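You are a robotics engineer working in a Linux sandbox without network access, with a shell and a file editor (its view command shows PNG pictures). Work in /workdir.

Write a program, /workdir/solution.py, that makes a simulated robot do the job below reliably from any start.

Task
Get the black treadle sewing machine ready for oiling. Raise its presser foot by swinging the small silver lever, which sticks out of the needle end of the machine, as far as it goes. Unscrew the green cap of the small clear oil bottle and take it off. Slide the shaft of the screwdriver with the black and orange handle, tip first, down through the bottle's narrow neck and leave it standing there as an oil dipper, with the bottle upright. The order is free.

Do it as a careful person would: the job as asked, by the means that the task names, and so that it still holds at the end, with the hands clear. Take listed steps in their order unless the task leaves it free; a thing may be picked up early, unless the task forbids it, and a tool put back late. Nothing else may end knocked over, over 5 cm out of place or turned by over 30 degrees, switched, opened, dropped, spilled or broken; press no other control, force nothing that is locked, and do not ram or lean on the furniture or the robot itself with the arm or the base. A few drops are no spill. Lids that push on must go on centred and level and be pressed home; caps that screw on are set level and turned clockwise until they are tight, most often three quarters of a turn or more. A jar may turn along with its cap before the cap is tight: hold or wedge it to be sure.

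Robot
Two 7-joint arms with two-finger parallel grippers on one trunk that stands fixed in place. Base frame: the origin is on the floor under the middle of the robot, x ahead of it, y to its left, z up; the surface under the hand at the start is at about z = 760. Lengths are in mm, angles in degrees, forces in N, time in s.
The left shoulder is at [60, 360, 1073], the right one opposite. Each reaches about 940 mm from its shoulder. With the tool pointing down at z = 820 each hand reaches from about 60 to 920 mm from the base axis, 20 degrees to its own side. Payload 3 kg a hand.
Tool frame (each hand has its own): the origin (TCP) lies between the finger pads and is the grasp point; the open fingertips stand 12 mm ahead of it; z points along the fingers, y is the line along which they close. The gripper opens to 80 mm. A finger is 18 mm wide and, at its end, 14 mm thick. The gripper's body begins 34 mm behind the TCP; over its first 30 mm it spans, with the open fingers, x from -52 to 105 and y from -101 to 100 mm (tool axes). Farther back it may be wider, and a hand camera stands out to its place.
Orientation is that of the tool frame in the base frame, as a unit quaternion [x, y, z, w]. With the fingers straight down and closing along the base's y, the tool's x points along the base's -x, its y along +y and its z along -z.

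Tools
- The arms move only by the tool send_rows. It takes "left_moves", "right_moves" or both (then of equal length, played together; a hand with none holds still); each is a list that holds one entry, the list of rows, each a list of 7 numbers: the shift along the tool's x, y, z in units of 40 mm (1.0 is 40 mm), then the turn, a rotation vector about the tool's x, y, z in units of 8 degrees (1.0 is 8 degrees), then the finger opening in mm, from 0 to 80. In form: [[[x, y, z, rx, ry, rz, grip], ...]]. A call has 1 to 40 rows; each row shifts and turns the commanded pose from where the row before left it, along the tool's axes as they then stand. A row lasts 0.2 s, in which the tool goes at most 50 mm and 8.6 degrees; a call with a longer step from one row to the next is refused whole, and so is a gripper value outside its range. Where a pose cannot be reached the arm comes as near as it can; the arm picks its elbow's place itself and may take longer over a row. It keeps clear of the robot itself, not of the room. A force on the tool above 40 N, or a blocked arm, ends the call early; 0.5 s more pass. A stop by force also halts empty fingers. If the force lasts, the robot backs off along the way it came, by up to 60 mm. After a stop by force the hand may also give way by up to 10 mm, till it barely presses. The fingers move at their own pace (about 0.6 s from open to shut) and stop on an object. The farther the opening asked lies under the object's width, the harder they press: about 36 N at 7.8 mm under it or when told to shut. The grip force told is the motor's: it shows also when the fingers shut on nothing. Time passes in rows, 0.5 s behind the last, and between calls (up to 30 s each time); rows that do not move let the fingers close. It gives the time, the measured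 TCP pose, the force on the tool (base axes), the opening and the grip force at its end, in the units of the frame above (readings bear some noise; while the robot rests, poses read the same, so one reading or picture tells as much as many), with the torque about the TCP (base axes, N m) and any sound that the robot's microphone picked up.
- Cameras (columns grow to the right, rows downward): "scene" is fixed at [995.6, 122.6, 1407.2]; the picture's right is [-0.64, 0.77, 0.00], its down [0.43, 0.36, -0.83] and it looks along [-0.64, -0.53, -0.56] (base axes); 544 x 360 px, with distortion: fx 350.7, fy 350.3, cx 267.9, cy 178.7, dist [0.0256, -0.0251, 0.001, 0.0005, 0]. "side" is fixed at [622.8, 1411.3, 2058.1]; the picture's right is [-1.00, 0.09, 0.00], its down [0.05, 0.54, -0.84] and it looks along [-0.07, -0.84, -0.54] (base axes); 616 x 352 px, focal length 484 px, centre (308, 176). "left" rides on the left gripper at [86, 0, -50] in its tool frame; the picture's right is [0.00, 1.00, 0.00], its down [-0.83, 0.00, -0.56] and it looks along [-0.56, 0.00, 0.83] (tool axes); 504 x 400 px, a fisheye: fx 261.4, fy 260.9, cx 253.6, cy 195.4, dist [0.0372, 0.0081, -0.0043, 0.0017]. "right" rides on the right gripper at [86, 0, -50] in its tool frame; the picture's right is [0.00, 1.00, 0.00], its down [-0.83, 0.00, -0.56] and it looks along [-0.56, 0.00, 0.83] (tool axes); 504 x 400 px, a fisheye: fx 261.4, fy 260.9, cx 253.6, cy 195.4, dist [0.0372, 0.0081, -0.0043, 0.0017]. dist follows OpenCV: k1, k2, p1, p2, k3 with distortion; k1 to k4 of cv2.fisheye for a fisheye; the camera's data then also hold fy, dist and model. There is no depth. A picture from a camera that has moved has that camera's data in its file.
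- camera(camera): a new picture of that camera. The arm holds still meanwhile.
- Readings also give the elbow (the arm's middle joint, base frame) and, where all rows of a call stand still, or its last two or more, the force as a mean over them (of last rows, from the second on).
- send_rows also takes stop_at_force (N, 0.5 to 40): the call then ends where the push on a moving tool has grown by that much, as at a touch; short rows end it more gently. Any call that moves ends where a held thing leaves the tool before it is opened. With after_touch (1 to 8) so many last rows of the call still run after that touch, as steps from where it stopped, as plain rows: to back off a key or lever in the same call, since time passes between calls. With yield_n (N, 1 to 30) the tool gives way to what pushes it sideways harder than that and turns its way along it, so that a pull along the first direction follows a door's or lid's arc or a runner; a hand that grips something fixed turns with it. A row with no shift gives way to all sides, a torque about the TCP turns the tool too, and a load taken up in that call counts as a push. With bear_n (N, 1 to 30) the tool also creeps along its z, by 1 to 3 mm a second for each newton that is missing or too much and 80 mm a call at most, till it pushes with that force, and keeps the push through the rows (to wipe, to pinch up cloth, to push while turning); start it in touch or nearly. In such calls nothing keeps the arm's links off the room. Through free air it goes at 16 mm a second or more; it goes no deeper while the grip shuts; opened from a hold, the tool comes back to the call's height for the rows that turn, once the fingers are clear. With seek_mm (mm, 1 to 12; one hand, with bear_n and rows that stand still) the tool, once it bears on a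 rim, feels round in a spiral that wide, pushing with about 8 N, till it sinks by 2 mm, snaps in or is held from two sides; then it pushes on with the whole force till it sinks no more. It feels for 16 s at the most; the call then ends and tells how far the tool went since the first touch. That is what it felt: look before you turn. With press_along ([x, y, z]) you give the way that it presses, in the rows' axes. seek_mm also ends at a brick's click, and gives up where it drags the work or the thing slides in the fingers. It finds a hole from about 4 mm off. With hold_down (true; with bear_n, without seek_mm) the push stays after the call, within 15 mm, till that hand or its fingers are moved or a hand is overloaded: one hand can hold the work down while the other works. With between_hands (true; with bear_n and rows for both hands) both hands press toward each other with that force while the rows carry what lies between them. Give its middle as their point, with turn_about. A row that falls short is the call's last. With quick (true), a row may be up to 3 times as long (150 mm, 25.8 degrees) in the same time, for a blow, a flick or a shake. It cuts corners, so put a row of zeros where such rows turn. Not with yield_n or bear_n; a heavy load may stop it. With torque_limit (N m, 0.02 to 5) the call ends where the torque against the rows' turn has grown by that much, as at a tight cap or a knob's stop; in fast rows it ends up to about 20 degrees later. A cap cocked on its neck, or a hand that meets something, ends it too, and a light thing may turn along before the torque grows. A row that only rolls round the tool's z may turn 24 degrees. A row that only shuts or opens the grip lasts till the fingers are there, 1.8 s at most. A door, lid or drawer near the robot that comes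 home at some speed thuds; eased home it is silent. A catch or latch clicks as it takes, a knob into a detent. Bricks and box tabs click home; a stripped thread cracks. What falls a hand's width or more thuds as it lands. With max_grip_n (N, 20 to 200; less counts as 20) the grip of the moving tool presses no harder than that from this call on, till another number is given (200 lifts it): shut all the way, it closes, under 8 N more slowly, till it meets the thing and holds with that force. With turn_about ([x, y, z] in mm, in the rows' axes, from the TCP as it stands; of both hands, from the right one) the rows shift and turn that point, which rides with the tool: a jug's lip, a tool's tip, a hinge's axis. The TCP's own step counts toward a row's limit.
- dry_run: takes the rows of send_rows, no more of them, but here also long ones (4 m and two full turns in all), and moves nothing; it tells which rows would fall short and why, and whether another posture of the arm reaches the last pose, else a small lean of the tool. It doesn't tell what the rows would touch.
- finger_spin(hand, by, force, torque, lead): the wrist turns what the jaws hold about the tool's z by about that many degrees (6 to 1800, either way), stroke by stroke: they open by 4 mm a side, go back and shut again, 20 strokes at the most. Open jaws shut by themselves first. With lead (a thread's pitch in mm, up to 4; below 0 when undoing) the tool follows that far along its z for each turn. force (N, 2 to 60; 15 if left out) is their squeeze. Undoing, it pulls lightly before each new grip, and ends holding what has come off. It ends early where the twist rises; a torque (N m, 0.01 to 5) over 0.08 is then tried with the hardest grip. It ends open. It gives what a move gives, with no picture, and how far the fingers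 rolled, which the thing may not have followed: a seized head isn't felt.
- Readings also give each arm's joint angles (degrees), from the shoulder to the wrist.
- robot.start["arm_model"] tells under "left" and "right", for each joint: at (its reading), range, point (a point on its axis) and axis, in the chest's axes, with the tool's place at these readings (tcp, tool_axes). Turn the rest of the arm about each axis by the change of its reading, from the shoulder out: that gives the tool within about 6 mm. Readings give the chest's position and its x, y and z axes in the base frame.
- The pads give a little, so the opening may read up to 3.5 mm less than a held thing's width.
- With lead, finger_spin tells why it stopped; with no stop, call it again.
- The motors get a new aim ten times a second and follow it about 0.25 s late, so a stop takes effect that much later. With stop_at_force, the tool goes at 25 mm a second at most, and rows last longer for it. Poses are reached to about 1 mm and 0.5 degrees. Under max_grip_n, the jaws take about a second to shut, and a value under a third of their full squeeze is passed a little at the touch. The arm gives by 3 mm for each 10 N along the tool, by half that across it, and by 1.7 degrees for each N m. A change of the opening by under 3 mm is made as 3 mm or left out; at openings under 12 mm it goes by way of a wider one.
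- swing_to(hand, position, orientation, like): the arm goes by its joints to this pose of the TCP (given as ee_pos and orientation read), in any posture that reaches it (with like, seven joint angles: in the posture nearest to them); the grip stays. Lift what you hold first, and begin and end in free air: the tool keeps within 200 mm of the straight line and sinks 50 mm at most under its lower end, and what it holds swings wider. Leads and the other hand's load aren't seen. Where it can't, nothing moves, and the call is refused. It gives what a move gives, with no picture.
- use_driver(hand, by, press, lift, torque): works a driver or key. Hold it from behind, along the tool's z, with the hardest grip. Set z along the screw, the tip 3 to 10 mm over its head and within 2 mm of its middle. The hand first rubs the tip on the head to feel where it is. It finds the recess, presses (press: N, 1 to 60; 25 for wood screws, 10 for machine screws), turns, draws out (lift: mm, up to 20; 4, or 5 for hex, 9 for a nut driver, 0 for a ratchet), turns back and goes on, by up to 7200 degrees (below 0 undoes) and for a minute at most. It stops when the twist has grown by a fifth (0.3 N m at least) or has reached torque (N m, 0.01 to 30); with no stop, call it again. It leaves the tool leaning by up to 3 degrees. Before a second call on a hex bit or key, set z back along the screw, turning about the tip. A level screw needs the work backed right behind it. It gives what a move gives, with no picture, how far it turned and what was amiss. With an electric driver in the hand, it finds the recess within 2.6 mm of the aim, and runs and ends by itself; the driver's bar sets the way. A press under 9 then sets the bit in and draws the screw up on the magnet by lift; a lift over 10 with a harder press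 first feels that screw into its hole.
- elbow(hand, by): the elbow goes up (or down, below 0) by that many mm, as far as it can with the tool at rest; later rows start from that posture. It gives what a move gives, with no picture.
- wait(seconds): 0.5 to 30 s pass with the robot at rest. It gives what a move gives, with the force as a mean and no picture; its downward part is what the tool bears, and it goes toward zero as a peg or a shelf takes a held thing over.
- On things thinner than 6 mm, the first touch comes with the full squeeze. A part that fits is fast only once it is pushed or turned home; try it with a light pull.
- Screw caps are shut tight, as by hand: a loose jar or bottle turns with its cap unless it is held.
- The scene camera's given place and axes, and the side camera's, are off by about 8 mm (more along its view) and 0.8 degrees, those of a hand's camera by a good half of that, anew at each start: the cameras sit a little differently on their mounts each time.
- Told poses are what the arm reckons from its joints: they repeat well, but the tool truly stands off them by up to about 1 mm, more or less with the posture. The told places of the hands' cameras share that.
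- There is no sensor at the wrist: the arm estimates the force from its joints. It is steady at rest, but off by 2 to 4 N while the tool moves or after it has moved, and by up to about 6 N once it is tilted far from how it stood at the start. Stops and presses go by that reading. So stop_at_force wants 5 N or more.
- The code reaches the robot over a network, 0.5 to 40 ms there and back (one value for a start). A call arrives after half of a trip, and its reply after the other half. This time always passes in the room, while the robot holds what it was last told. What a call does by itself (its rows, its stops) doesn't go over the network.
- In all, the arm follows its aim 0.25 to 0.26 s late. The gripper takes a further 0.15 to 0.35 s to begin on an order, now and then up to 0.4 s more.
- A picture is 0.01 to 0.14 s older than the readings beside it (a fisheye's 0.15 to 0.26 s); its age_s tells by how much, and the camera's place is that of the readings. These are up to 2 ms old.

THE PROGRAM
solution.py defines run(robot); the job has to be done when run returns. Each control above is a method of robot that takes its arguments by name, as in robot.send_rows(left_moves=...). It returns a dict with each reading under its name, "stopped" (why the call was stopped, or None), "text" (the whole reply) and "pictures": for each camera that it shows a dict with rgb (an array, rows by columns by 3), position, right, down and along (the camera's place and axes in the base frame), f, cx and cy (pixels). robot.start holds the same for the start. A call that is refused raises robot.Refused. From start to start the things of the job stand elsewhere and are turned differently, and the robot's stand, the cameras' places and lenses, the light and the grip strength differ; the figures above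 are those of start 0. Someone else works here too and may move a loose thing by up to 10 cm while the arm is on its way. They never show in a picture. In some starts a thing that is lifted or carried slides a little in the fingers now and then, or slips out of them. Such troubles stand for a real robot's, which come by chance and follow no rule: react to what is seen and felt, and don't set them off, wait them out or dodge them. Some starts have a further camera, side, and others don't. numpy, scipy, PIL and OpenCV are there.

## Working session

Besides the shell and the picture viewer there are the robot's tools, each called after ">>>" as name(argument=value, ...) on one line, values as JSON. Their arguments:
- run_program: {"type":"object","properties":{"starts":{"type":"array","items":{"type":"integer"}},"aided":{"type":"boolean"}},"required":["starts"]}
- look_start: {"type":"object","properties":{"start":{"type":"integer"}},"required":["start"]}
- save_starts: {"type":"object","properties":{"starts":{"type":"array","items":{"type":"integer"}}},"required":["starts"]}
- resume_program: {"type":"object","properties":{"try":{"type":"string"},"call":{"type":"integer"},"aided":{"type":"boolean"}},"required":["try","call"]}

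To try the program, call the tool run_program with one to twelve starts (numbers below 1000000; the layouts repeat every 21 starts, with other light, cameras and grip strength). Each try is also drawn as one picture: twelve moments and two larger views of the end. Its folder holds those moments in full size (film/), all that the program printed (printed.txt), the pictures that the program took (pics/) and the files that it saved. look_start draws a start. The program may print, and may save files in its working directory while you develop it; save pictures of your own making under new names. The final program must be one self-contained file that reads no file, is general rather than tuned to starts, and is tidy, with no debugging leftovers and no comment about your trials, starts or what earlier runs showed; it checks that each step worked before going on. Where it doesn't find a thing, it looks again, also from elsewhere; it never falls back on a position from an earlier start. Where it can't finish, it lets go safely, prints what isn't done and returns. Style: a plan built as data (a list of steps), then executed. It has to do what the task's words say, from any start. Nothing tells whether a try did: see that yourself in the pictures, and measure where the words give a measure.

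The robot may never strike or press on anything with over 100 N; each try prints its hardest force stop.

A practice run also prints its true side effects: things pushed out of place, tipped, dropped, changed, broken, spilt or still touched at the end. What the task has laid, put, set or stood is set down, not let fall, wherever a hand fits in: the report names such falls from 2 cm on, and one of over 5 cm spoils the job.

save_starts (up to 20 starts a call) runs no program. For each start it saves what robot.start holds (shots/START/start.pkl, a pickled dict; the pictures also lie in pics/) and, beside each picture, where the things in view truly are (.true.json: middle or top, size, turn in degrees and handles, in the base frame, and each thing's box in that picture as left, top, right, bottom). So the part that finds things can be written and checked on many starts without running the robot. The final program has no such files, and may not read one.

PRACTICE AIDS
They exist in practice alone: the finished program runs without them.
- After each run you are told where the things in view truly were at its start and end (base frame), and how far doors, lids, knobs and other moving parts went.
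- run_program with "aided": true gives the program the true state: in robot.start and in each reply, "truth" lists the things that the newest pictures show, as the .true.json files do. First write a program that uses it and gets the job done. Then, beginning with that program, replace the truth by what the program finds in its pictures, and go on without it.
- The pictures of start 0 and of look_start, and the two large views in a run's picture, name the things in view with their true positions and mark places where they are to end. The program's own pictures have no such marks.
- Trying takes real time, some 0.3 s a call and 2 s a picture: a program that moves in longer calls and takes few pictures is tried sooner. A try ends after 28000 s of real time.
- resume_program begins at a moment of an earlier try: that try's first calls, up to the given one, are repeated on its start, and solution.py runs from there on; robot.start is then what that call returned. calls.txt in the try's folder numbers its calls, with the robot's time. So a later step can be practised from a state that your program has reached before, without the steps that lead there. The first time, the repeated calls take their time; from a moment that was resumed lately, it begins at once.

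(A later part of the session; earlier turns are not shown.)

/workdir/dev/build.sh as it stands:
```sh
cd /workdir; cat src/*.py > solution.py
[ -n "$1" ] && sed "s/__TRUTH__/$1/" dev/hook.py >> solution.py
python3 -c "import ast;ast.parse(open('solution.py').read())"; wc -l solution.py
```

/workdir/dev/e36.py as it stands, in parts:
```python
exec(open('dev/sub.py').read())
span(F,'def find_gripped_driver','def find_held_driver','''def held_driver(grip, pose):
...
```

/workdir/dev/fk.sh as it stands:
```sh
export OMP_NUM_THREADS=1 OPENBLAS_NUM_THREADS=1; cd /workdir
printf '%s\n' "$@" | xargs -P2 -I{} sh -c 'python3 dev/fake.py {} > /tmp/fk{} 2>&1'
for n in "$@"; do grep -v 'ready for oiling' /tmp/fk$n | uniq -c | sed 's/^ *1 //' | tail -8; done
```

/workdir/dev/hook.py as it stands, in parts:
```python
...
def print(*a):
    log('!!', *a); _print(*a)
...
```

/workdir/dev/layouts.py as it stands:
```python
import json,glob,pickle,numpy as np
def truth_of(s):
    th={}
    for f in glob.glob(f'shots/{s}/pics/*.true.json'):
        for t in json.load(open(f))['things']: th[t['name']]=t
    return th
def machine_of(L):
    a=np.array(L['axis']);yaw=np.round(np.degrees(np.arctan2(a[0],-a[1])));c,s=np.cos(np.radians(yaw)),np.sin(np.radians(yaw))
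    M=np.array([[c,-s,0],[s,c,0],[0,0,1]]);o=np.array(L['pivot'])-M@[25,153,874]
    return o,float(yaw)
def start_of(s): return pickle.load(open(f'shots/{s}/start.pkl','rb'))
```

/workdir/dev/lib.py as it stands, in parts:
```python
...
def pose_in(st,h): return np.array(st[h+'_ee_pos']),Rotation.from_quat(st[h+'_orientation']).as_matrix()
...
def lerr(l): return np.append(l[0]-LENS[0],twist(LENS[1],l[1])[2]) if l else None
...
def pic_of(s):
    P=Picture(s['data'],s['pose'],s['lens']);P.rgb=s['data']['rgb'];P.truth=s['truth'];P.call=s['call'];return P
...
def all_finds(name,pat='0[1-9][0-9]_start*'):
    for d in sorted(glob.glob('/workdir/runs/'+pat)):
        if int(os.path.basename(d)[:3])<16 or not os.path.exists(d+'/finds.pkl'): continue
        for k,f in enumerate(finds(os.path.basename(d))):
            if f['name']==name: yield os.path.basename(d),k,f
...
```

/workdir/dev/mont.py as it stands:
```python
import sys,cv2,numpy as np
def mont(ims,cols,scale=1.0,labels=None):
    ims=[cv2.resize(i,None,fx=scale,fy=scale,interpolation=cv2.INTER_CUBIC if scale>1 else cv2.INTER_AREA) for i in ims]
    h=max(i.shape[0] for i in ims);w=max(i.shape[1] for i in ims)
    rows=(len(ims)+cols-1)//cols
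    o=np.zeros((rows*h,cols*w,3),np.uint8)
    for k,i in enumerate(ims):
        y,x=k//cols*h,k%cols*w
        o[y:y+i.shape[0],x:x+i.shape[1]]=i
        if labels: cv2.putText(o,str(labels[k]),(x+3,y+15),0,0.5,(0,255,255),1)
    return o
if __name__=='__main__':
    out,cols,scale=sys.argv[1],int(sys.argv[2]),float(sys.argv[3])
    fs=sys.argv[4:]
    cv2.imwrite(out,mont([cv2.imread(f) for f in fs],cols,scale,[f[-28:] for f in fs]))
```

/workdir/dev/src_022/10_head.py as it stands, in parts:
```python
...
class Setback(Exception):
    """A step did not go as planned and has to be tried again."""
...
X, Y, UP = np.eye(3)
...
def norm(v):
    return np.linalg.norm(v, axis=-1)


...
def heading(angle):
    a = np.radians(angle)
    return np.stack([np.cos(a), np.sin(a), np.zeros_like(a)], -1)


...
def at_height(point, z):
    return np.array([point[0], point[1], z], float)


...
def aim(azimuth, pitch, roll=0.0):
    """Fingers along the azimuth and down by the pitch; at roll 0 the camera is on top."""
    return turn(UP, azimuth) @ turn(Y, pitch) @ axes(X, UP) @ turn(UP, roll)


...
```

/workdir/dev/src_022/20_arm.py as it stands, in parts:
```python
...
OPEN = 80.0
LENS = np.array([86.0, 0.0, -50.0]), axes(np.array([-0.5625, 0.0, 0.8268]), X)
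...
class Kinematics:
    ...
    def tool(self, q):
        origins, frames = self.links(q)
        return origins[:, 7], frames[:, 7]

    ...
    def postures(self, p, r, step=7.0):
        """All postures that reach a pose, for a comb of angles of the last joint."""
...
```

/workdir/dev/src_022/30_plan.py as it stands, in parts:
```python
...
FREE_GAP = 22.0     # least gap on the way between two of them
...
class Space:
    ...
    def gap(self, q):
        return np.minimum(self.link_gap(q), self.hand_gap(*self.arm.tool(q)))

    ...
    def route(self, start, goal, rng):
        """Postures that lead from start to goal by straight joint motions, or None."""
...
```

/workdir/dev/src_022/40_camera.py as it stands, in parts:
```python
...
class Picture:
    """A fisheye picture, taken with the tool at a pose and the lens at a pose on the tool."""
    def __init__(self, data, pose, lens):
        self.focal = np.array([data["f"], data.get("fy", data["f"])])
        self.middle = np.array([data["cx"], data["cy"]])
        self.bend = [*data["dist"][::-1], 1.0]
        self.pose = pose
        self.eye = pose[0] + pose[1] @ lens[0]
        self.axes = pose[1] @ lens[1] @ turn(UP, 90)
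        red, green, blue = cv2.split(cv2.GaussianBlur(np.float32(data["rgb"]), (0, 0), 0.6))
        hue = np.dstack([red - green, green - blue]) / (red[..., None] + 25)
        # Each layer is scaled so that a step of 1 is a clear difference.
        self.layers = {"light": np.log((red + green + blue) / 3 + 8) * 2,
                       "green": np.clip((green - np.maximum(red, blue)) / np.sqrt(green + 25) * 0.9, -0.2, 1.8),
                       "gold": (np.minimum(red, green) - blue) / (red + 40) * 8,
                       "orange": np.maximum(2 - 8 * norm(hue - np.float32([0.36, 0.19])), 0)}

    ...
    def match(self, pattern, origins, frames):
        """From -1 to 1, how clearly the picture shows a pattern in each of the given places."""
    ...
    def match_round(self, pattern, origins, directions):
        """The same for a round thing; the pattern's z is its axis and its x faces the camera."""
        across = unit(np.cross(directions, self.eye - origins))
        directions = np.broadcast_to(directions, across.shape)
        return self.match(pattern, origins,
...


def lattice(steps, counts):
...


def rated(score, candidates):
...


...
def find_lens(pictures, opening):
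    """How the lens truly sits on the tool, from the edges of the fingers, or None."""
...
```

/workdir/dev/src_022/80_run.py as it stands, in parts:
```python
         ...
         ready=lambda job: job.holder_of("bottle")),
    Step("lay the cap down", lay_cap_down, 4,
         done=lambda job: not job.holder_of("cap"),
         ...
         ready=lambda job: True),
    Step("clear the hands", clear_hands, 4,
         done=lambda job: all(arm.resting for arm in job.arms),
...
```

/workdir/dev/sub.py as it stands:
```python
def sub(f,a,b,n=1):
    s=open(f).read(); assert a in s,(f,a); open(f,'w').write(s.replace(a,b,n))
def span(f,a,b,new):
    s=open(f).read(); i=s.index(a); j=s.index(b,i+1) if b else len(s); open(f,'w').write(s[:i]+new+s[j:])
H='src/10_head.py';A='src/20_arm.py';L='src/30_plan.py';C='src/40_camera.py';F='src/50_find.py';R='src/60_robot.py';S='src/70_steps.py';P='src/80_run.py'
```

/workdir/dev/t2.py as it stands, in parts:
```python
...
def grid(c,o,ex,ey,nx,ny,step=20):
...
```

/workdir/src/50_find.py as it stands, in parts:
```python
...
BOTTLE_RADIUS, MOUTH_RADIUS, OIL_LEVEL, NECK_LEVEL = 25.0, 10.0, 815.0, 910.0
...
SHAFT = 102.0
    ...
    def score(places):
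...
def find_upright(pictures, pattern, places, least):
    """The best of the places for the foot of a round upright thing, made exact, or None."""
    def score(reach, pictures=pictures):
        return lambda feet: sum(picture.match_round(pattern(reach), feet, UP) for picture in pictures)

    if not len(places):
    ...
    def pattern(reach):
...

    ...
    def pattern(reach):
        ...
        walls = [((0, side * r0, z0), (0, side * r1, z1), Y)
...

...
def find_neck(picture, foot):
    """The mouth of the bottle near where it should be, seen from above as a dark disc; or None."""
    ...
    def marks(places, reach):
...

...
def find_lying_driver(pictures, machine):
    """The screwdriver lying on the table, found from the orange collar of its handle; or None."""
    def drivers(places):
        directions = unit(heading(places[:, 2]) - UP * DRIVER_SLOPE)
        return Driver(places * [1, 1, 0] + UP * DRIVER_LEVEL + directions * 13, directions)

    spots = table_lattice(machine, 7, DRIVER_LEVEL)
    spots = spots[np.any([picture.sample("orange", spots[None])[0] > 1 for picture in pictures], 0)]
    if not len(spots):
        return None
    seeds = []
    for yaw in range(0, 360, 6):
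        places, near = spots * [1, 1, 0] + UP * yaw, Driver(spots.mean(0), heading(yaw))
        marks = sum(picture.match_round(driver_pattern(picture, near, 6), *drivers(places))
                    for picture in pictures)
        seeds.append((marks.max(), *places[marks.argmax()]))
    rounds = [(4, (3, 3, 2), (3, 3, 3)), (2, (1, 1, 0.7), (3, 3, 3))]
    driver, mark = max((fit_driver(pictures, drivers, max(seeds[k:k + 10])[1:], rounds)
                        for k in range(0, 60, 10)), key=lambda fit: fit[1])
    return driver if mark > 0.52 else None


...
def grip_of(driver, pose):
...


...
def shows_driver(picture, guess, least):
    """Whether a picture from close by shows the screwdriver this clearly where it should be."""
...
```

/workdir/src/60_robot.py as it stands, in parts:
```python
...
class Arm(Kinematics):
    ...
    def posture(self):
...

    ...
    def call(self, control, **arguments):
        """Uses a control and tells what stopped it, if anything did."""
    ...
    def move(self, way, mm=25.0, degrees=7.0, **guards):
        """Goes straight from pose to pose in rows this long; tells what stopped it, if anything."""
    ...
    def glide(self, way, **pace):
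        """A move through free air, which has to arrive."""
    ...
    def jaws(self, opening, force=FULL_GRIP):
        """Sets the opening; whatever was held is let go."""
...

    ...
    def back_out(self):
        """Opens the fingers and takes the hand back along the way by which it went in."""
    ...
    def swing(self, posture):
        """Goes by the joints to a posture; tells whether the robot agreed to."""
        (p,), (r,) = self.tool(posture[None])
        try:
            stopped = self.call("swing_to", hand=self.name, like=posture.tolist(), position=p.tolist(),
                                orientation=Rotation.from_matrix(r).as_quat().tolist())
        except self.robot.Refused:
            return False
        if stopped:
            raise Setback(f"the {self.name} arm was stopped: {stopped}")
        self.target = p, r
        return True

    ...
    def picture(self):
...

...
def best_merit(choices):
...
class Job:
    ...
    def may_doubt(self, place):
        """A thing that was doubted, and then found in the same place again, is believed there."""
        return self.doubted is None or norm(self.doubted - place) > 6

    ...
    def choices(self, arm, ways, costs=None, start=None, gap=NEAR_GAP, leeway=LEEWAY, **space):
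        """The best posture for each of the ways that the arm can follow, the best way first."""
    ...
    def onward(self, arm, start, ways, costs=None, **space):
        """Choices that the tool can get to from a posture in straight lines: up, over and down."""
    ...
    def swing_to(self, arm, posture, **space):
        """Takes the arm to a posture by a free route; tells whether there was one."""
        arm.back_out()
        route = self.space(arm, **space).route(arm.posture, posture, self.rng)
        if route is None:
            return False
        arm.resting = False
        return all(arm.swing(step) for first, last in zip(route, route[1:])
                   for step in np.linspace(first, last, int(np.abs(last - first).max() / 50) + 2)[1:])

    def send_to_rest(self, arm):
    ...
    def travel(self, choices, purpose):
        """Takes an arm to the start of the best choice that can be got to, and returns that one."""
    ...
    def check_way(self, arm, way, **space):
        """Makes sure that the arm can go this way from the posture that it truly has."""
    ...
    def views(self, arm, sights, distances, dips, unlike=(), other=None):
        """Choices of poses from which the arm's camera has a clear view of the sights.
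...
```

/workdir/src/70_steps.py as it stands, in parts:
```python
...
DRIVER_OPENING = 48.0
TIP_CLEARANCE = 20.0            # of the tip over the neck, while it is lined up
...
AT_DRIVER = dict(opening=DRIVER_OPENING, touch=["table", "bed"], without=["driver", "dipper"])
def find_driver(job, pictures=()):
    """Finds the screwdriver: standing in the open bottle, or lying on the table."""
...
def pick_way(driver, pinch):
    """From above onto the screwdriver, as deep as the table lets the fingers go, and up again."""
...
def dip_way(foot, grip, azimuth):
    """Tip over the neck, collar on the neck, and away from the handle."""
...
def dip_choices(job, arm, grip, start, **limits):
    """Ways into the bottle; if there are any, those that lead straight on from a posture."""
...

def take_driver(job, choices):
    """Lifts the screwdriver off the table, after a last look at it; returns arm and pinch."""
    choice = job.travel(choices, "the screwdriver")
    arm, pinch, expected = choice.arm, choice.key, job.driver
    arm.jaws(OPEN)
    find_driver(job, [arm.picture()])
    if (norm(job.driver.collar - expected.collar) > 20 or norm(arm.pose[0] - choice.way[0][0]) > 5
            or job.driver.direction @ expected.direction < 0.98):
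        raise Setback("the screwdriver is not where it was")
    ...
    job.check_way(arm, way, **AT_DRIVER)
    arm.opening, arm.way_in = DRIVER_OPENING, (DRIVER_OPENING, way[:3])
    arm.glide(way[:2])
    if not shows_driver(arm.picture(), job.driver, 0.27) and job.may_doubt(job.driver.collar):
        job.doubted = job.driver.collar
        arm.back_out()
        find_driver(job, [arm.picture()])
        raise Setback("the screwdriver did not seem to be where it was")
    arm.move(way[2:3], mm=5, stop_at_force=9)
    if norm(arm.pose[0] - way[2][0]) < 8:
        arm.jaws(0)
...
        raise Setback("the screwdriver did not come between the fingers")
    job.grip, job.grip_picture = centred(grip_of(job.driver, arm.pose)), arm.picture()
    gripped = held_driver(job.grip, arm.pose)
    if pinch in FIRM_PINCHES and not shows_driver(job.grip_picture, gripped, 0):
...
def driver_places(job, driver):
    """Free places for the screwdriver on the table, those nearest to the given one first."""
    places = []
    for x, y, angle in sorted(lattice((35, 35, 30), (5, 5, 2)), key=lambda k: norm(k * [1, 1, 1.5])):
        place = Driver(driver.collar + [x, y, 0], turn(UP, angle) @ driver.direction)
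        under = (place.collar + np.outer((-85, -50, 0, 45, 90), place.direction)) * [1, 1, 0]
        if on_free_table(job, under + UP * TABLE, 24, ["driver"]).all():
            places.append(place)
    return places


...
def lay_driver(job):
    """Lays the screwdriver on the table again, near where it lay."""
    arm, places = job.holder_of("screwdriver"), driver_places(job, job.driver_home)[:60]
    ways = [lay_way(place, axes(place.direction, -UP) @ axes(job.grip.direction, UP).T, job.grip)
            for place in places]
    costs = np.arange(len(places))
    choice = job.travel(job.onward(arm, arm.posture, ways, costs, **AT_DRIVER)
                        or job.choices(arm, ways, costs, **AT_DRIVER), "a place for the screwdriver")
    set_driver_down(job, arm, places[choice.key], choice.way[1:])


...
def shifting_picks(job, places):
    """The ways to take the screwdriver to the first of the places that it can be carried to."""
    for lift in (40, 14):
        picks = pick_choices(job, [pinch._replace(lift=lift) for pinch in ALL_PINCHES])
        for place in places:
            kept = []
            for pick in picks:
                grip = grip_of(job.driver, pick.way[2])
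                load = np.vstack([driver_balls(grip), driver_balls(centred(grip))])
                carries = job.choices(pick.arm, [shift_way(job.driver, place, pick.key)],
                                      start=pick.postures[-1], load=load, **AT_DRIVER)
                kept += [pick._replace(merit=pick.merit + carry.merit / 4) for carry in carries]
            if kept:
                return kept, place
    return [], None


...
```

```bash
cd /workdir; cat > /tmp/e.py <<'EOF'
exec(open('dev/sub.py').read())
sub(F,'return driver if mark > 0.52 else None','return driver if mark > 0.45 else None')
span(S,'def take_driver(','    arm.move(way[2:3], mm=5','''def doubt_driver(job, arm):
    """Looks anew for a screwdriver that a picture has failed to show in its place."""
    if job.may_doubt(job.driver.collar):
        job.doubted = job.driver.collar
        arm.back_out()
        find_driver(job, [arm.picture()])
        raise Setback("the screwdriver did not seem to be where it was")


def take_driver(job, choices):
    """Lifts the screwdriver off the table, after a last look at it; returns arm and pinch."""
    choice = job.travel(choices, "the screwdriver")
    arm, pinch, expected = choice.arm, choice.key, job.driver
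    arm.jaws(OPEN)
    job.driver = find_lying_driver([arm.picture()], job.machine) or expected
    if job.driver is expected:
        doubt_driver(job, arm)
    if (norm(job.driver.collar - expected.collar) > 20
            or job.driver.direction @ expected.direction < 0.98):
        raise Setback("the screwdriver is not where it was")
    way = pick_way(job.driver, pinch)
    job.check_way(arm, way, **AT_DRIVER)
    arm.opening, arm.way_in = DRIVER_OPENING, (DRIVER_OPENING, way[:3])
    arm.glide(way[:2])
    if not shows_driver(arm.picture(), job.driver, 0.27):
        doubt_driver(job, arm)
    job.doubted = None
''')
sub(P,'clear_hands, 4,','clear_hands, 30,')
sub(P,'lay_cap_down, 4,','lay_cap_down, 6,')
sub(R,'norm(self.doubted - place) > 6','norm(self.doubted - place) > 8')
EOF
python3 /tmp/e.py; sed -n '/^def doubt_driver/,/^def driver_places/p' src/70_steps.py; sh dev/fk.sh 0 12 13 9; SLIPS="{'d':8}" sh dev/fk.sh 1 5
```

```text
def doubt_driver(job, arm):
    """Looks anew for a screwdriver that a picture has failed to show in its place."""
    if job.may_doubt(job.driver.collar):
        job.doubted = job.driver.collar
        arm.back_out()
        find_driver(job, [arm.picture()])
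        raise Setback("the screwdriver did not seem to be where it was")


def take_driver(job, choices):
    """Lifts the screwdriver off the table, after a last look at it; returns arm and pinch."""
    choice = job.travel(choices, "the screwdriver")
    arm, pinch, expected = choice.arm, choice.key, job.driver
    arm.jaws(OPEN)
    job.driver = find_lying_driver([arm.picture()], job.machine) or expected
    if job.driver is expected:
        doubt_driver(job, arm)
    if (norm(job.driver.collar - expected.collar) > 20
            or job.driver.direction @ expected.direction < 0.98):
        raise Setback("the screwdriver is not where it was")
    way = pick_way(job.driver, pinch)
    job.check_way(arm, way, **AT_DRIVER)
    arm.opening, arm.way_in = DRIVER_OPENING, (DRIVER_OPENING, way[:3])
    arm.glide(way[:2])
    if not shows_driver(arm.picture(), job.driver, 0.27):
        doubt_driver(job, arm)
    job.doubted = None
    arm.move(way[2:3], mm=5, stop_at_force=9)
    if norm(arm.pose[0] - way[2][0]) < 8:
        arm.jaws(0)
    least, most = (2, 12) if pinch.along > 0 else (20, 36)
    if not least < arm.width < most + abs(pinch.skew) / 3:
        raise Setback("the screwdriver did not come between the fingers")
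    job.grip, job.grip_picture = centred(grip_of(job.driver, arm.pose)), arm.picture()
    gripped = held_driver(job.grip, arm.pose)
    if pinch in FIRM_PINCHES and not shows_driver(job.grip_picture, gripped, 0):
        raise Setback("the handle is not gripped where it should be")
    arm.take("screwdriver", driver_balls(job.grip))
    job.driver_home, job.driver, arm.way_in = job.driver, None, None
    arm.glide(way[3:], mm=10)
    return arm, pinch


def driver_places(job, driver):
pick up the screwdriver: the screwdriver did not seem to be where it was
0 lever:r73/289 bottl:l68/12 cap:r46/4 ace f:r75>121 screw:r89/10 screw:r100/10 bottl:r105>4 W roll90,d259,a55,p0 calls 130 pics 19 deg 1401 t 14
pick up the screwdriver: the screwdriver did not seem to be where it was
12 lever:r67/351 bottl:l73/14 cap:r51/4 ace f:r79>144 screw:r31/3 screw:r39/3 bottl:r42>2 W roll90,d323,a70,p16 calls 126 pics 19 deg 1592 t 12
pick up the screwdriver: the screwdriver did not seem to be where it was
13 lever:l33/13 bottl:l87/46 cap:r60/8 ace f:r93>58 screw:l37/5 screw:l55/7 screw:l52/1 bottl:l105>3 W roll90,d259,a75,p0 calls 134 pics 22 deg 987 t 65
pick up the screwdriver: the screwdriver did not seem to be where it was
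9 lever:l64/305 bottl:r83/20 cap:l59/8 ace f:l88>129 screw:l38/1 screw:l46/1 bottl:l87/6 W roll90,d253,a95,p15 calls 120 pics 19 deg 1292 t 17
pick up the screwdriver: the screwdriver did not seem to be where it was
stand the screwdriver in the bottle: the screwdriver slipped out of the left hand
pick up the screwdriver: the screwdriver did not seem to be where it was
1 lever:l56/18 bottl:r70/15 cap:l61/8 ace f:l67>18 screw:l63/1 screw:l72/1 screw:l84/10 screw:l87/10 bottl:l104>2 W roll90,d259,a85,p0 calls 151 pics 28 deg 1270 t 18
pick up the screwdriver: the screwdriver did not seem to be where it was
stand the screwdriver in the bottle: the screwdriver slipped out of the right hand
pick up the screwdriver: the screwdriver did not seem to be where it was
5 lever:l64/339 bottl:r84/24 cap:l56/10 ace f:l89>228 screw:r92/20 screw:r100/20 screw:l79/18 screw:l87/17 bottl:l112>4 W roll90,d253,a80,p15 calls 145 pics 28 deg 1305 t 37
```

```bash
cd /workdir; cat > /tmp/e.py <<'EOF'
exec(open('dev/sub.py').read())
sub(S,'''    job.driver = find_lying_driver([arm.picture()], job.machine) or expected
    if job.driver is expected:
        doubt_driver(job, arm)
''','''    seen = find_lying_driver([arm.picture()], job.machine)
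    if seen is None:
        doubt_driver(job, arm)
    job.driver = seen or expected
''')
EOF
python3 /tmp/e.py; awk 'length>100{print FILENAME":"FNR": "$0}' src/*.py; sed -n 60,130p src/20_arm.py; python3 -m pyflakes --version 2>&1 | head -1
```

```text
src/20_arm.py:96:                 found.append(np.column_stack([(np.degrees(q) * self.sign[:6] + 180) % 360 - 180, q7]))
src/20_arm.py:104:             spin = np.stack([frames[:, j, :, 1 if j % 2 else 2] * self.sign[j] for j in range(7)], 1)
src/20_arm.py:105:             jacobian = np.concatenate([np.cross(spin, origins[:, 7:] - origins[:, :7]) / 300, spin], 2)
src/30_plan.py:51: ARM_PAD = 12.0      # extra gap that the links keep, since their posture is less sure than the tool's
src/30_plan.py:153:             return bool((self.gap(q) >= np.minimum((end_gaps - 3 + from_ends).min(1), FREE_GAP)).all())
src/40_camera.py:24:                        "green": np.clip((green - np.maximum(red, blue)) / np.sqrt(green + 25) * 0.9, -0.2, 1.8),
src/40_camera.py:69:         grid = best + lattice(np.divide(steps, 2 ** level), np.minimum(counts, 1) if level else counts)
src/40_camera.py:108:             marks.append(picture.match(pattern, picture.eye - np.einsum("nij,nj->ni", seen, places), seen))
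src/50_find.py:68:     """The machine, by its black bed with the gold diamonds, or None. A guess asks for a near view."""
src/50_find.py:101:         return lambda feet: sum(picture.match_round(pattern(reach), feet, UP) for picture in pictures)
src/50_find.py:136:         return lambda places: picture.match(pattern, places, np.tile(np.eye(3), (len(places), 1, 1)))
src/60_robot.py:121:             stopped = self.call("swing_to", hand=self.name, like=posture.tolist(), position=p.tolist(),
src/60_robot.py:242:                    for step in np.linspace(first, last, int(np.abs(last - first).max() / 50) + 2)[1:])
src/70_steps.py:14:     ways = [[(np.array([x, y * np.sign(arm.shoulder[1]), z]), aim(azimuth, 90))] for x, y, z, azimuth
src/70_steps.py:218:     return [start[2], (start[2][0] + UP * 12, rotation), (end[2][0] + UP * 12, rotation), *end[::-1]]
src/70_steps.py:369:         necks = [neck for picture in pictures if (neck := find_neck(picture, job.bottle)) is not None]
src/70_steps.py:414:         near, job.neck_sure = (at_height(job.bottle, NECK_LEVEL) + job.driver_home.collar) / 2, False
src/70_steps.py:449:     return [(seated + shift, r) for shift in (UP * (SHAFT + TIP_CLEARANCE), 0, -heading(azimuth) * 70)]
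src/70_steps.py:456:     ways = [dip_way(job.bottle, grip, job.machine.yaw + azimuth) for azimuth in range(-135, 136, 15)]
src/70_steps.py:464:         for dip in dip_choices(job, pick.arm, grip_of(job.driver, pick.way[2]), pick.postures[-1])[:1]:
src/70_steps.py:516:     for x, y, angle in sorted(lattice((35, 35, 30), (5, 5, 2)), key=lambda k: norm(k * [1, 1, 1.5])):
src/70_steps.py:545:                         or job.choices(arm, ways, costs, **AT_DRIVER), "a place for the screwdriver")
src/70_steps.py:604:     dip = job.travel([dip._replace(merit=dip.merit + best_merit(views[dip.key]) / 2) for dip in dips],
        for j, link in enumerate(LINKS):
            p = p + r @ link
            if j < 7:
                r = r @ (about_y if j % 2 else about_z)(a[:, j])
            origins.append(p)
            frames.append(r)
        return np.stack(origins, 1), np.stack(frames, 1)

    def tool(self, q):
        origins, frames = self.links(q)
        return origins[:, 7], frames[:, 7]

    def leeway(self, q):
        """How far the joints are from their limits and the elbow from being stretched."""
        return np.minimum(np.minimum(q - self.limits[:, 0], self.limits[:, 1] - q).min(1),
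                          q[:, 3] - 27)

    def postures(self, p, r, step=7.0):
        """All postures that reach a pose, for a comb of angles of the last joint."""
        q7 = np.arange(*self.limits[6], step)
        r6 = r @ about_z(-np.radians(q7 * self.sign[6]))
        wrist = p - r @ LINKS[7] - r6 @ LINKS[6] - self.shoulder
        upper, fore = LINKS[2] + LINKS[3], LINKS[4]
        found = []
        with np.errstate(invalid="ignore"):
            bend = (norm(wrist) ** 2 - upper @ upper - fore @ fore) / (2 * norm(upper) * norm(fore))
            q4 = np.arccos(bend) + np.arctan2(upper[0], upper[2]) - np.arctan2(fore[0], fore[2])
            v = about_y(-q4) @ upper + fore
            w = np.einsum("nji,nj->ni", r6, wrist)
            first = np.arcsin(-w[:, 1] / v[:, 0])
            for q5, s in product((first, np.pi - first), (1, -1)):
                q6 = np.arctan2(v[:, 0] * np.cos(q5), v[:, 2]) - np.arctan2(w[:, 0], w[:, 2])
                m = r6 @ about_y(-q6) @ about_z(-q5) @ about_y(-q4)
                q = np.column_stack([np.arctan2(s * m[:, 1, 2], s * m[:, 0, 2]),
                                     s * np.arccos(np.clip(m[:, 2, 2], -1, 1)),
                                     np.arctan2(s * m[:, 2, 1], -s * m[:, 2, 0]), q4, q5, q6])
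                found.append(np.column_stack([(np.degrees(q) * self.sign[:6] + 180) % 360 - 180, q7]))
            q = np.concatenate(found)
            return q[self.leeway(q) > 0]

    def follow(self, q, p, r):
        """The postures after a short move of the tool to p and r, with the least joint motion."""
        for _ in range(2):
            origins, frames = self.links(q)
            spin = np.stack([frames[:, j, :, 1 if j % 2 else 2] * self.sign[j] for j in range(7)], 1)
            jacobian = np.concatenate([np.cross(spin, origins[:, 7:] - origins[:, :7]) / 300, spin], 2)
            error = np.concatenate([(p - origins[:, 7]) / 300,
                                    np.cross(frames[:, 7], r, axis=1).sum(2) / 2], 1)
            gram = jacobian.transpose(0, 2, 1) @ jacobian + 1e-5 * np.eye(6)
            q = q + np.degrees(jacobian @ np.linalg.solve(gram, error[..., None]))[..., 0]
        return q

    def balls(self, q):
        """Centres of the arm's balls, and the tool's pose."""
        origins, frames = self.links(q)
        link = ARM_BALLS[:, 0].astype(int)
        offsets = ARM_BALLS[:, 1:4] * [1, self.sign[0], 1]
        centres = origins[:, link] + np.einsum("nbij,bj->nbi", frames[:, link], offsets)
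        return centres, origins[:, 7], frames[:, 7]


def carried(balls, p, r):
    """Centres of balls that ride with the tool."""
    return p[:, None] + balls[:, :3] @ r.transpose(0, 2, 1)


def ball_gap(first, first_radii, second, second_radii):
    """The least gap between two sets of balls, for each posture."""
    squared = ((first ** 2).sum(-1)[:, :, None] + (second ** 2).sum(-1)[:, None]
               - 2 * first @ second.transpose(0, 2, 1))
    return (np.sqrt(np.maximum(squared, 0)) - first_radii[:, None] - second_radii).min((1, 2))
python3.13: No module named pyflakes
```

```bash
cd /workdir; cat > /tmp/e.py <<'EOF'
exec(open('dev/sub.py').read())
sub(A,'''                found.append(np.column_stack([(np.degrees(q) * self.sign[:6] + 180) % 360 - 180, q7]))
''','''                q = (np.degrees(q) * self.sign[:6] + 180) % 360 - 180
                found.append(np.column_stack([q, q7]))
''')
sub(A,'''            spin = np.stack([frames[:, j, :, 1 if j % 2 else 2] * self.sign[j] for j in range(7)], 1)
            jacobian = np.concatenate([np.cross(spin, origins[:, 7:] - origins[:, :7]) / 300, spin], 2)
''','''            spin = np.stack([frames[:, j, :, 2 - j % 2] * self.sign[j] for j in range(7)], 1)
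            sweep = np.cross(spin, origins[:, 7:] - origins[:, :7])
            jacobian = np.concatenate([sweep / 300, spin], 2)
''')
sub(L,"# extra gap that the links keep, since their posture is less sure than the tool's","# extra gap that the links keep, since their places are less sure")
sub(L,'''            return bool((self.gap(q) >= np.minimum((end_gaps - 3 + from_ends).min(1), FREE_GAP)).all())
''','''            least = np.minimum((end_gaps - 3 + from_ends).min(1), FREE_GAP)
            return bool((self.gap(q) >= least).all())
''')
sub(C,'''        # Each layer is scaled''','''        greenness = (green - np.maximum(red, blue)) / np.sqrt(green + 25)
        # Each layer is scaled''')
sub(C,'np.clip((green - np.maximum(red, blue)) / np.sqrt(green + 25) * 0.9, -0.2, 1.8)','np.clip(greenness * 0.9, -0.2, 1.8)')
sub(C,'''        grid = best + lattice(np.divide(steps, 2 ** level), np.minimum(counts, 1) if level else counts)
        scores = rated(score, grid)
        best = grid[scores.argmax()]
''','''        grid = best + lattice(np.divide(steps, 2 ** level), counts)
        scores = rated(score, grid)
        best, counts = grid[scores.argmax()], np.minimum(counts, 1)
''')
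sub(C,'''            marks.append(picture.match(pattern, picture.eye - np.einsum("nij,nj->ni", seen, places), seen))
''','''            origins = picture.eye - np.einsum("nij,nj->ni", seen, places)
            marks.append(picture.match(pattern, origins, seen))
''')
sub(F,'"""The machine, by its black bed with the gold diamonds, or None. A guess asks for a near view."""','"""The machine, by its black bed with gold diamonds, or None. A guess goes with a near view."""')
sub(F,'''    def score(reach, pictures=pictures):
        return lambda feet: sum(picture.match_round(pattern(reach), feet, UP) for picture in pictures)
''','''    def score(reach, views=pictures):
        return lambda feet: sum(view.match_round(pattern(reach), feet, UP) for view in views)
''')
sub(F,'picture.match(pattern, places, np.tile(np.eye(3), (len(places), 1, 1)))','picture.match(pattern, places, np.eye(3)[None])')
sub(R,'''        (p,), (r,) = self.tool(posture[None])
        try:
            stopped = self.call("swing_to", hand=self.name, like=posture.tolist(), position=p.tolist(),
                                orientation=Rotation.from_matrix(r).as_quat().tolist())
''','''        (p,), (r,) = self.tool(posture[None])
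        quaternion = Rotation.from_matrix(r).as_quat()
        try:
            stopped = self.call("swing_to", hand=self.name, position=p.tolist(),
                                orientation=quaternion.tolist(), like=posture.tolist())
''')
sub(R,'''        return all(arm.swing(step) for first, last in zip(route, route[1:])
                   for step in np.linspace(first, last, int(np.abs(last - first).max() / 50) + 2)[1:])
''','''        legs = [np.linspace(first, last, int(np.abs(last - first).max() / 50) + 2)[1:]
                for first, last in zip(route, route[1:])]
        return all(arm.swing(step) for leg in legs for step in leg)
''')
sub(S,'''    ways = [[(np.array([x, y * np.sign(arm.shoulder[1]), z]), aim(azimuth, 90))] for x, y, z, azimuth
            in product((100, 220, 340), (380, 520, 660), (1120, 1220), (135, 180, 225))]
''','''    places = product((100, 220, 340), (380, 520, 660), (1120, 1220), (135, 180, 225))
    ways = [[(np.array([x, y * np.sign(arm.shoulder[1]), z]), aim(azimuth, 90))]
            for x, y, z, azimuth in places]
''')
sub(S,'''    return [start[2], (start[2][0] + UP * 12, rotation), (end[2][0] + UP * 12, rotation), *end[::-1]]
''','''    lifted = [(way[2][0] + UP * 12, rotation) for way in (start, end)]
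    return [start[2], *lifted, *end[::-1]]
''')
sub(S,'''        necks = [neck for picture in pictures if (neck := find_neck(picture, job.bottle)) is not None]
''','''        necks = [find_neck(picture, job.bottle) for picture in pictures]
        necks = [neck for neck in necks if neck is not None]
''')
sub(S,'''        near, job.neck_sure = (at_height(job.bottle, NECK_LEVEL) + job.driver_home.collar) / 2, False
''','''        near = (at_height(job.bottle, NECK_LEVEL) + job.driver_home.collar) / 2
        job.neck_sure = False
''')
sub(S,'''    return [(seated + shift, r) for shift in (UP * (SHAFT + TIP_CLEARANCE), 0, -heading(azimuth) * 70)]
''','''    shifts = UP * (SHAFT + TIP_CLEARANCE), 0, -heading(azimuth) * 70
    return [(seated + shift, r) for shift in shifts]
''')
sub(S,'''    ways = [dip_way(job.bottle, grip, job.machine.yaw + azimuth) for azimuth in range(-135, 136, 15)]
''','''    ways = [dip_way(job.bottle, grip, job.machine.yaw + angle) for angle in range(-135, 136, 15)]
''')
sub(S,'''        for dip in dip_choices(job, pick.arm, grip_of(job.driver, pick.way[2]), pick.postures[-1])[:1]:
''','''        grip = grip_of(job.driver, pick.way[2])
        for dip in dip_choices(job, pick.arm, grip, pick.postures[-1])[:1]:
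''')
sub(S,'''    places = []
    for x, y, angle in sorted(lattice((35, 35, 30), (5, 5, 2)), key=lambda k: norm(k * [1, 1, 1.5])):
''','''    places, shifts = [], lattice((35, 35, 30), (5, 5, 2))
    for x, y, angle in sorted(shifts, key=lambda shift: norm(shift * [1, 1, 1.5])):
''')
sub(S,'''    choice = job.travel(job.onward(arm, arm.posture, ways, costs, **AT_DRIVER)
                        or job.choices(arm, ways, costs, **AT_DRIVER), "a place for the screwdriver")
''','''    choices = (job.onward(arm, arm.posture, ways, costs, **AT_DRIVER)
               or job.choices(arm, ways, costs, **AT_DRIVER))
    choice = job.travel(choices, "a place for the screwdriver")
''')
sub(S,'''    dip = job.travel([dip._replace(merit=dip.merit + best_merit(views[dip.key]) / 2) for dip in dips],
                     "the bottle's neck")
''','''    dips = [dip._replace(merit=dip.merit + best_merit(views[dip.key]) / 2) for dip in dips]
    dip = job.travel(dips, "the bottle's neck")
''')
EOF
python3 /tmp/e.py; awk 'length>100{print FILENAME":"FNR": "$0}' src/*.py
cat > /tmp/unused.py <<'EOF'
import ast,re,glob
s=''.join(open(f).read() for f in sorted(glob.glob('/workdir/src/*.py')));t=ast.parse(s)
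names=set()
for n in ast.walk(t):
    if isinstance(n,(ast.FunctionDef,ast.ClassDef)): names.add(n.name)
    elif isinstance(n,ast.Name) and isinstance(n.ctx,ast.Store): names.add(n.id)
    elif isinstance(n,ast.Attribute) and isinstance(n.ctx,ast.Store): names.add(n.attr)
    elif isinstance(n,ast.alias): names.add(n.asname or n.name)
    elif isinstance(n,ast.arg): names.add(n.arg)
print([n for n in names if len(re.findall(r'\b'+n+r'\b',s))<2])
for f in ast.walk(t):
    if isinstance(f,ast.FunctionDef):
        st={n.id for n in ast.walk(f) if isinstance(n,ast.Name) and isinstance(n.ctx,ast.Store)}|{a.arg for a in f.args.args}
        ld={n.id for n in ast.walk(f) if isinstance(n,ast.Name) and isinstance(n.ctx,ast.Load)}
        if st-ld-{'_','self'}: print(f.name,st-ld-{'_','self'})
EOF
python3 /tmp/unused.py
cat > dev/t57.py <<'EOF'
from lib import *
for run,k,f in list(all_finds('find_neck','022_start4[12]'))[:3]:
    print(find_neck(pic_of(f['pictures'][0]),f['args'][0])-f['found'])
st=start_of(3);h='left';print(lerr(find_lens([Picture(st['pictures'][h],pose_in(st,h),LENS)],80.2)),lerr(pickle.load(open('/workdir/dev/lens.pkl','rb'))[3,h]))
EOF
python3 dev/t57.py; sh dev/fk.sh 0 12 13 6;  SLIPS="{'d':8}" sh dev/fk.sh 1 5; sh dev/build.sh False
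```

```text
[]
[0. 0. 0.]
[0. 0. 0.]
[0. 0. 0.]
[-0.4  1.1  7.4  0.5] [-0.5  1.1  7.5  0.5]
0 lever:r73/289 bottl:l68/12 cap:r46/4 ace f:r75>121 screw:r89/10 bottl:r105>4 W roll90,d259,a55,p0 calls 125 pics 17 deg 1401 t 13
12 lever:r67/351 bottl:l73/14 cap:r51/4 ace f:r79>144 screw:r31/3 bottl:r42>2 W roll90,d323,a70,p16 calls 121 pics 17 deg 1592 t 12
13 lever:l33/13 bottl:l87/46 cap:r60/8 ace f:r93>58 screw:l37/5 screw:l60/7 bottl:l106>3 W roll90,d259,a75,p0 calls 129 pics 20 deg 975 t 44
6 lever:r68/449 bottl:r52/13 bottl:l75/13 cap:r55/4 ace f:r67>48 bottl:r51/12 screw:r86/10 bottl:r100>3 W roll90,d259,a70,p0 calls 156 pics 24 deg 1475 t 26
stand the screwdriver in the bottle: the screwdriver slipped out of the left hand
1 lever:l56/18 bottl:r70/15 cap:l61/8 ace f:l67>18 screw:l63/1 screw:l84/10 bottl:l104>2 W roll90,d259,a85,p0 calls 141 pics 24 deg 1270 t 20
stand the screwdriver in the bottle: the screwdriver slipped out of the right hand
5 lever:l64/339 bottl:r84/24 cap:l56/10 ace f:l89>228 screw:r92/20 screw:l79/18 bottl:l112>4 W roll90,d253,a80,p15 calls 135 pics 24 deg 1305 t 36
1958 solution.py
```

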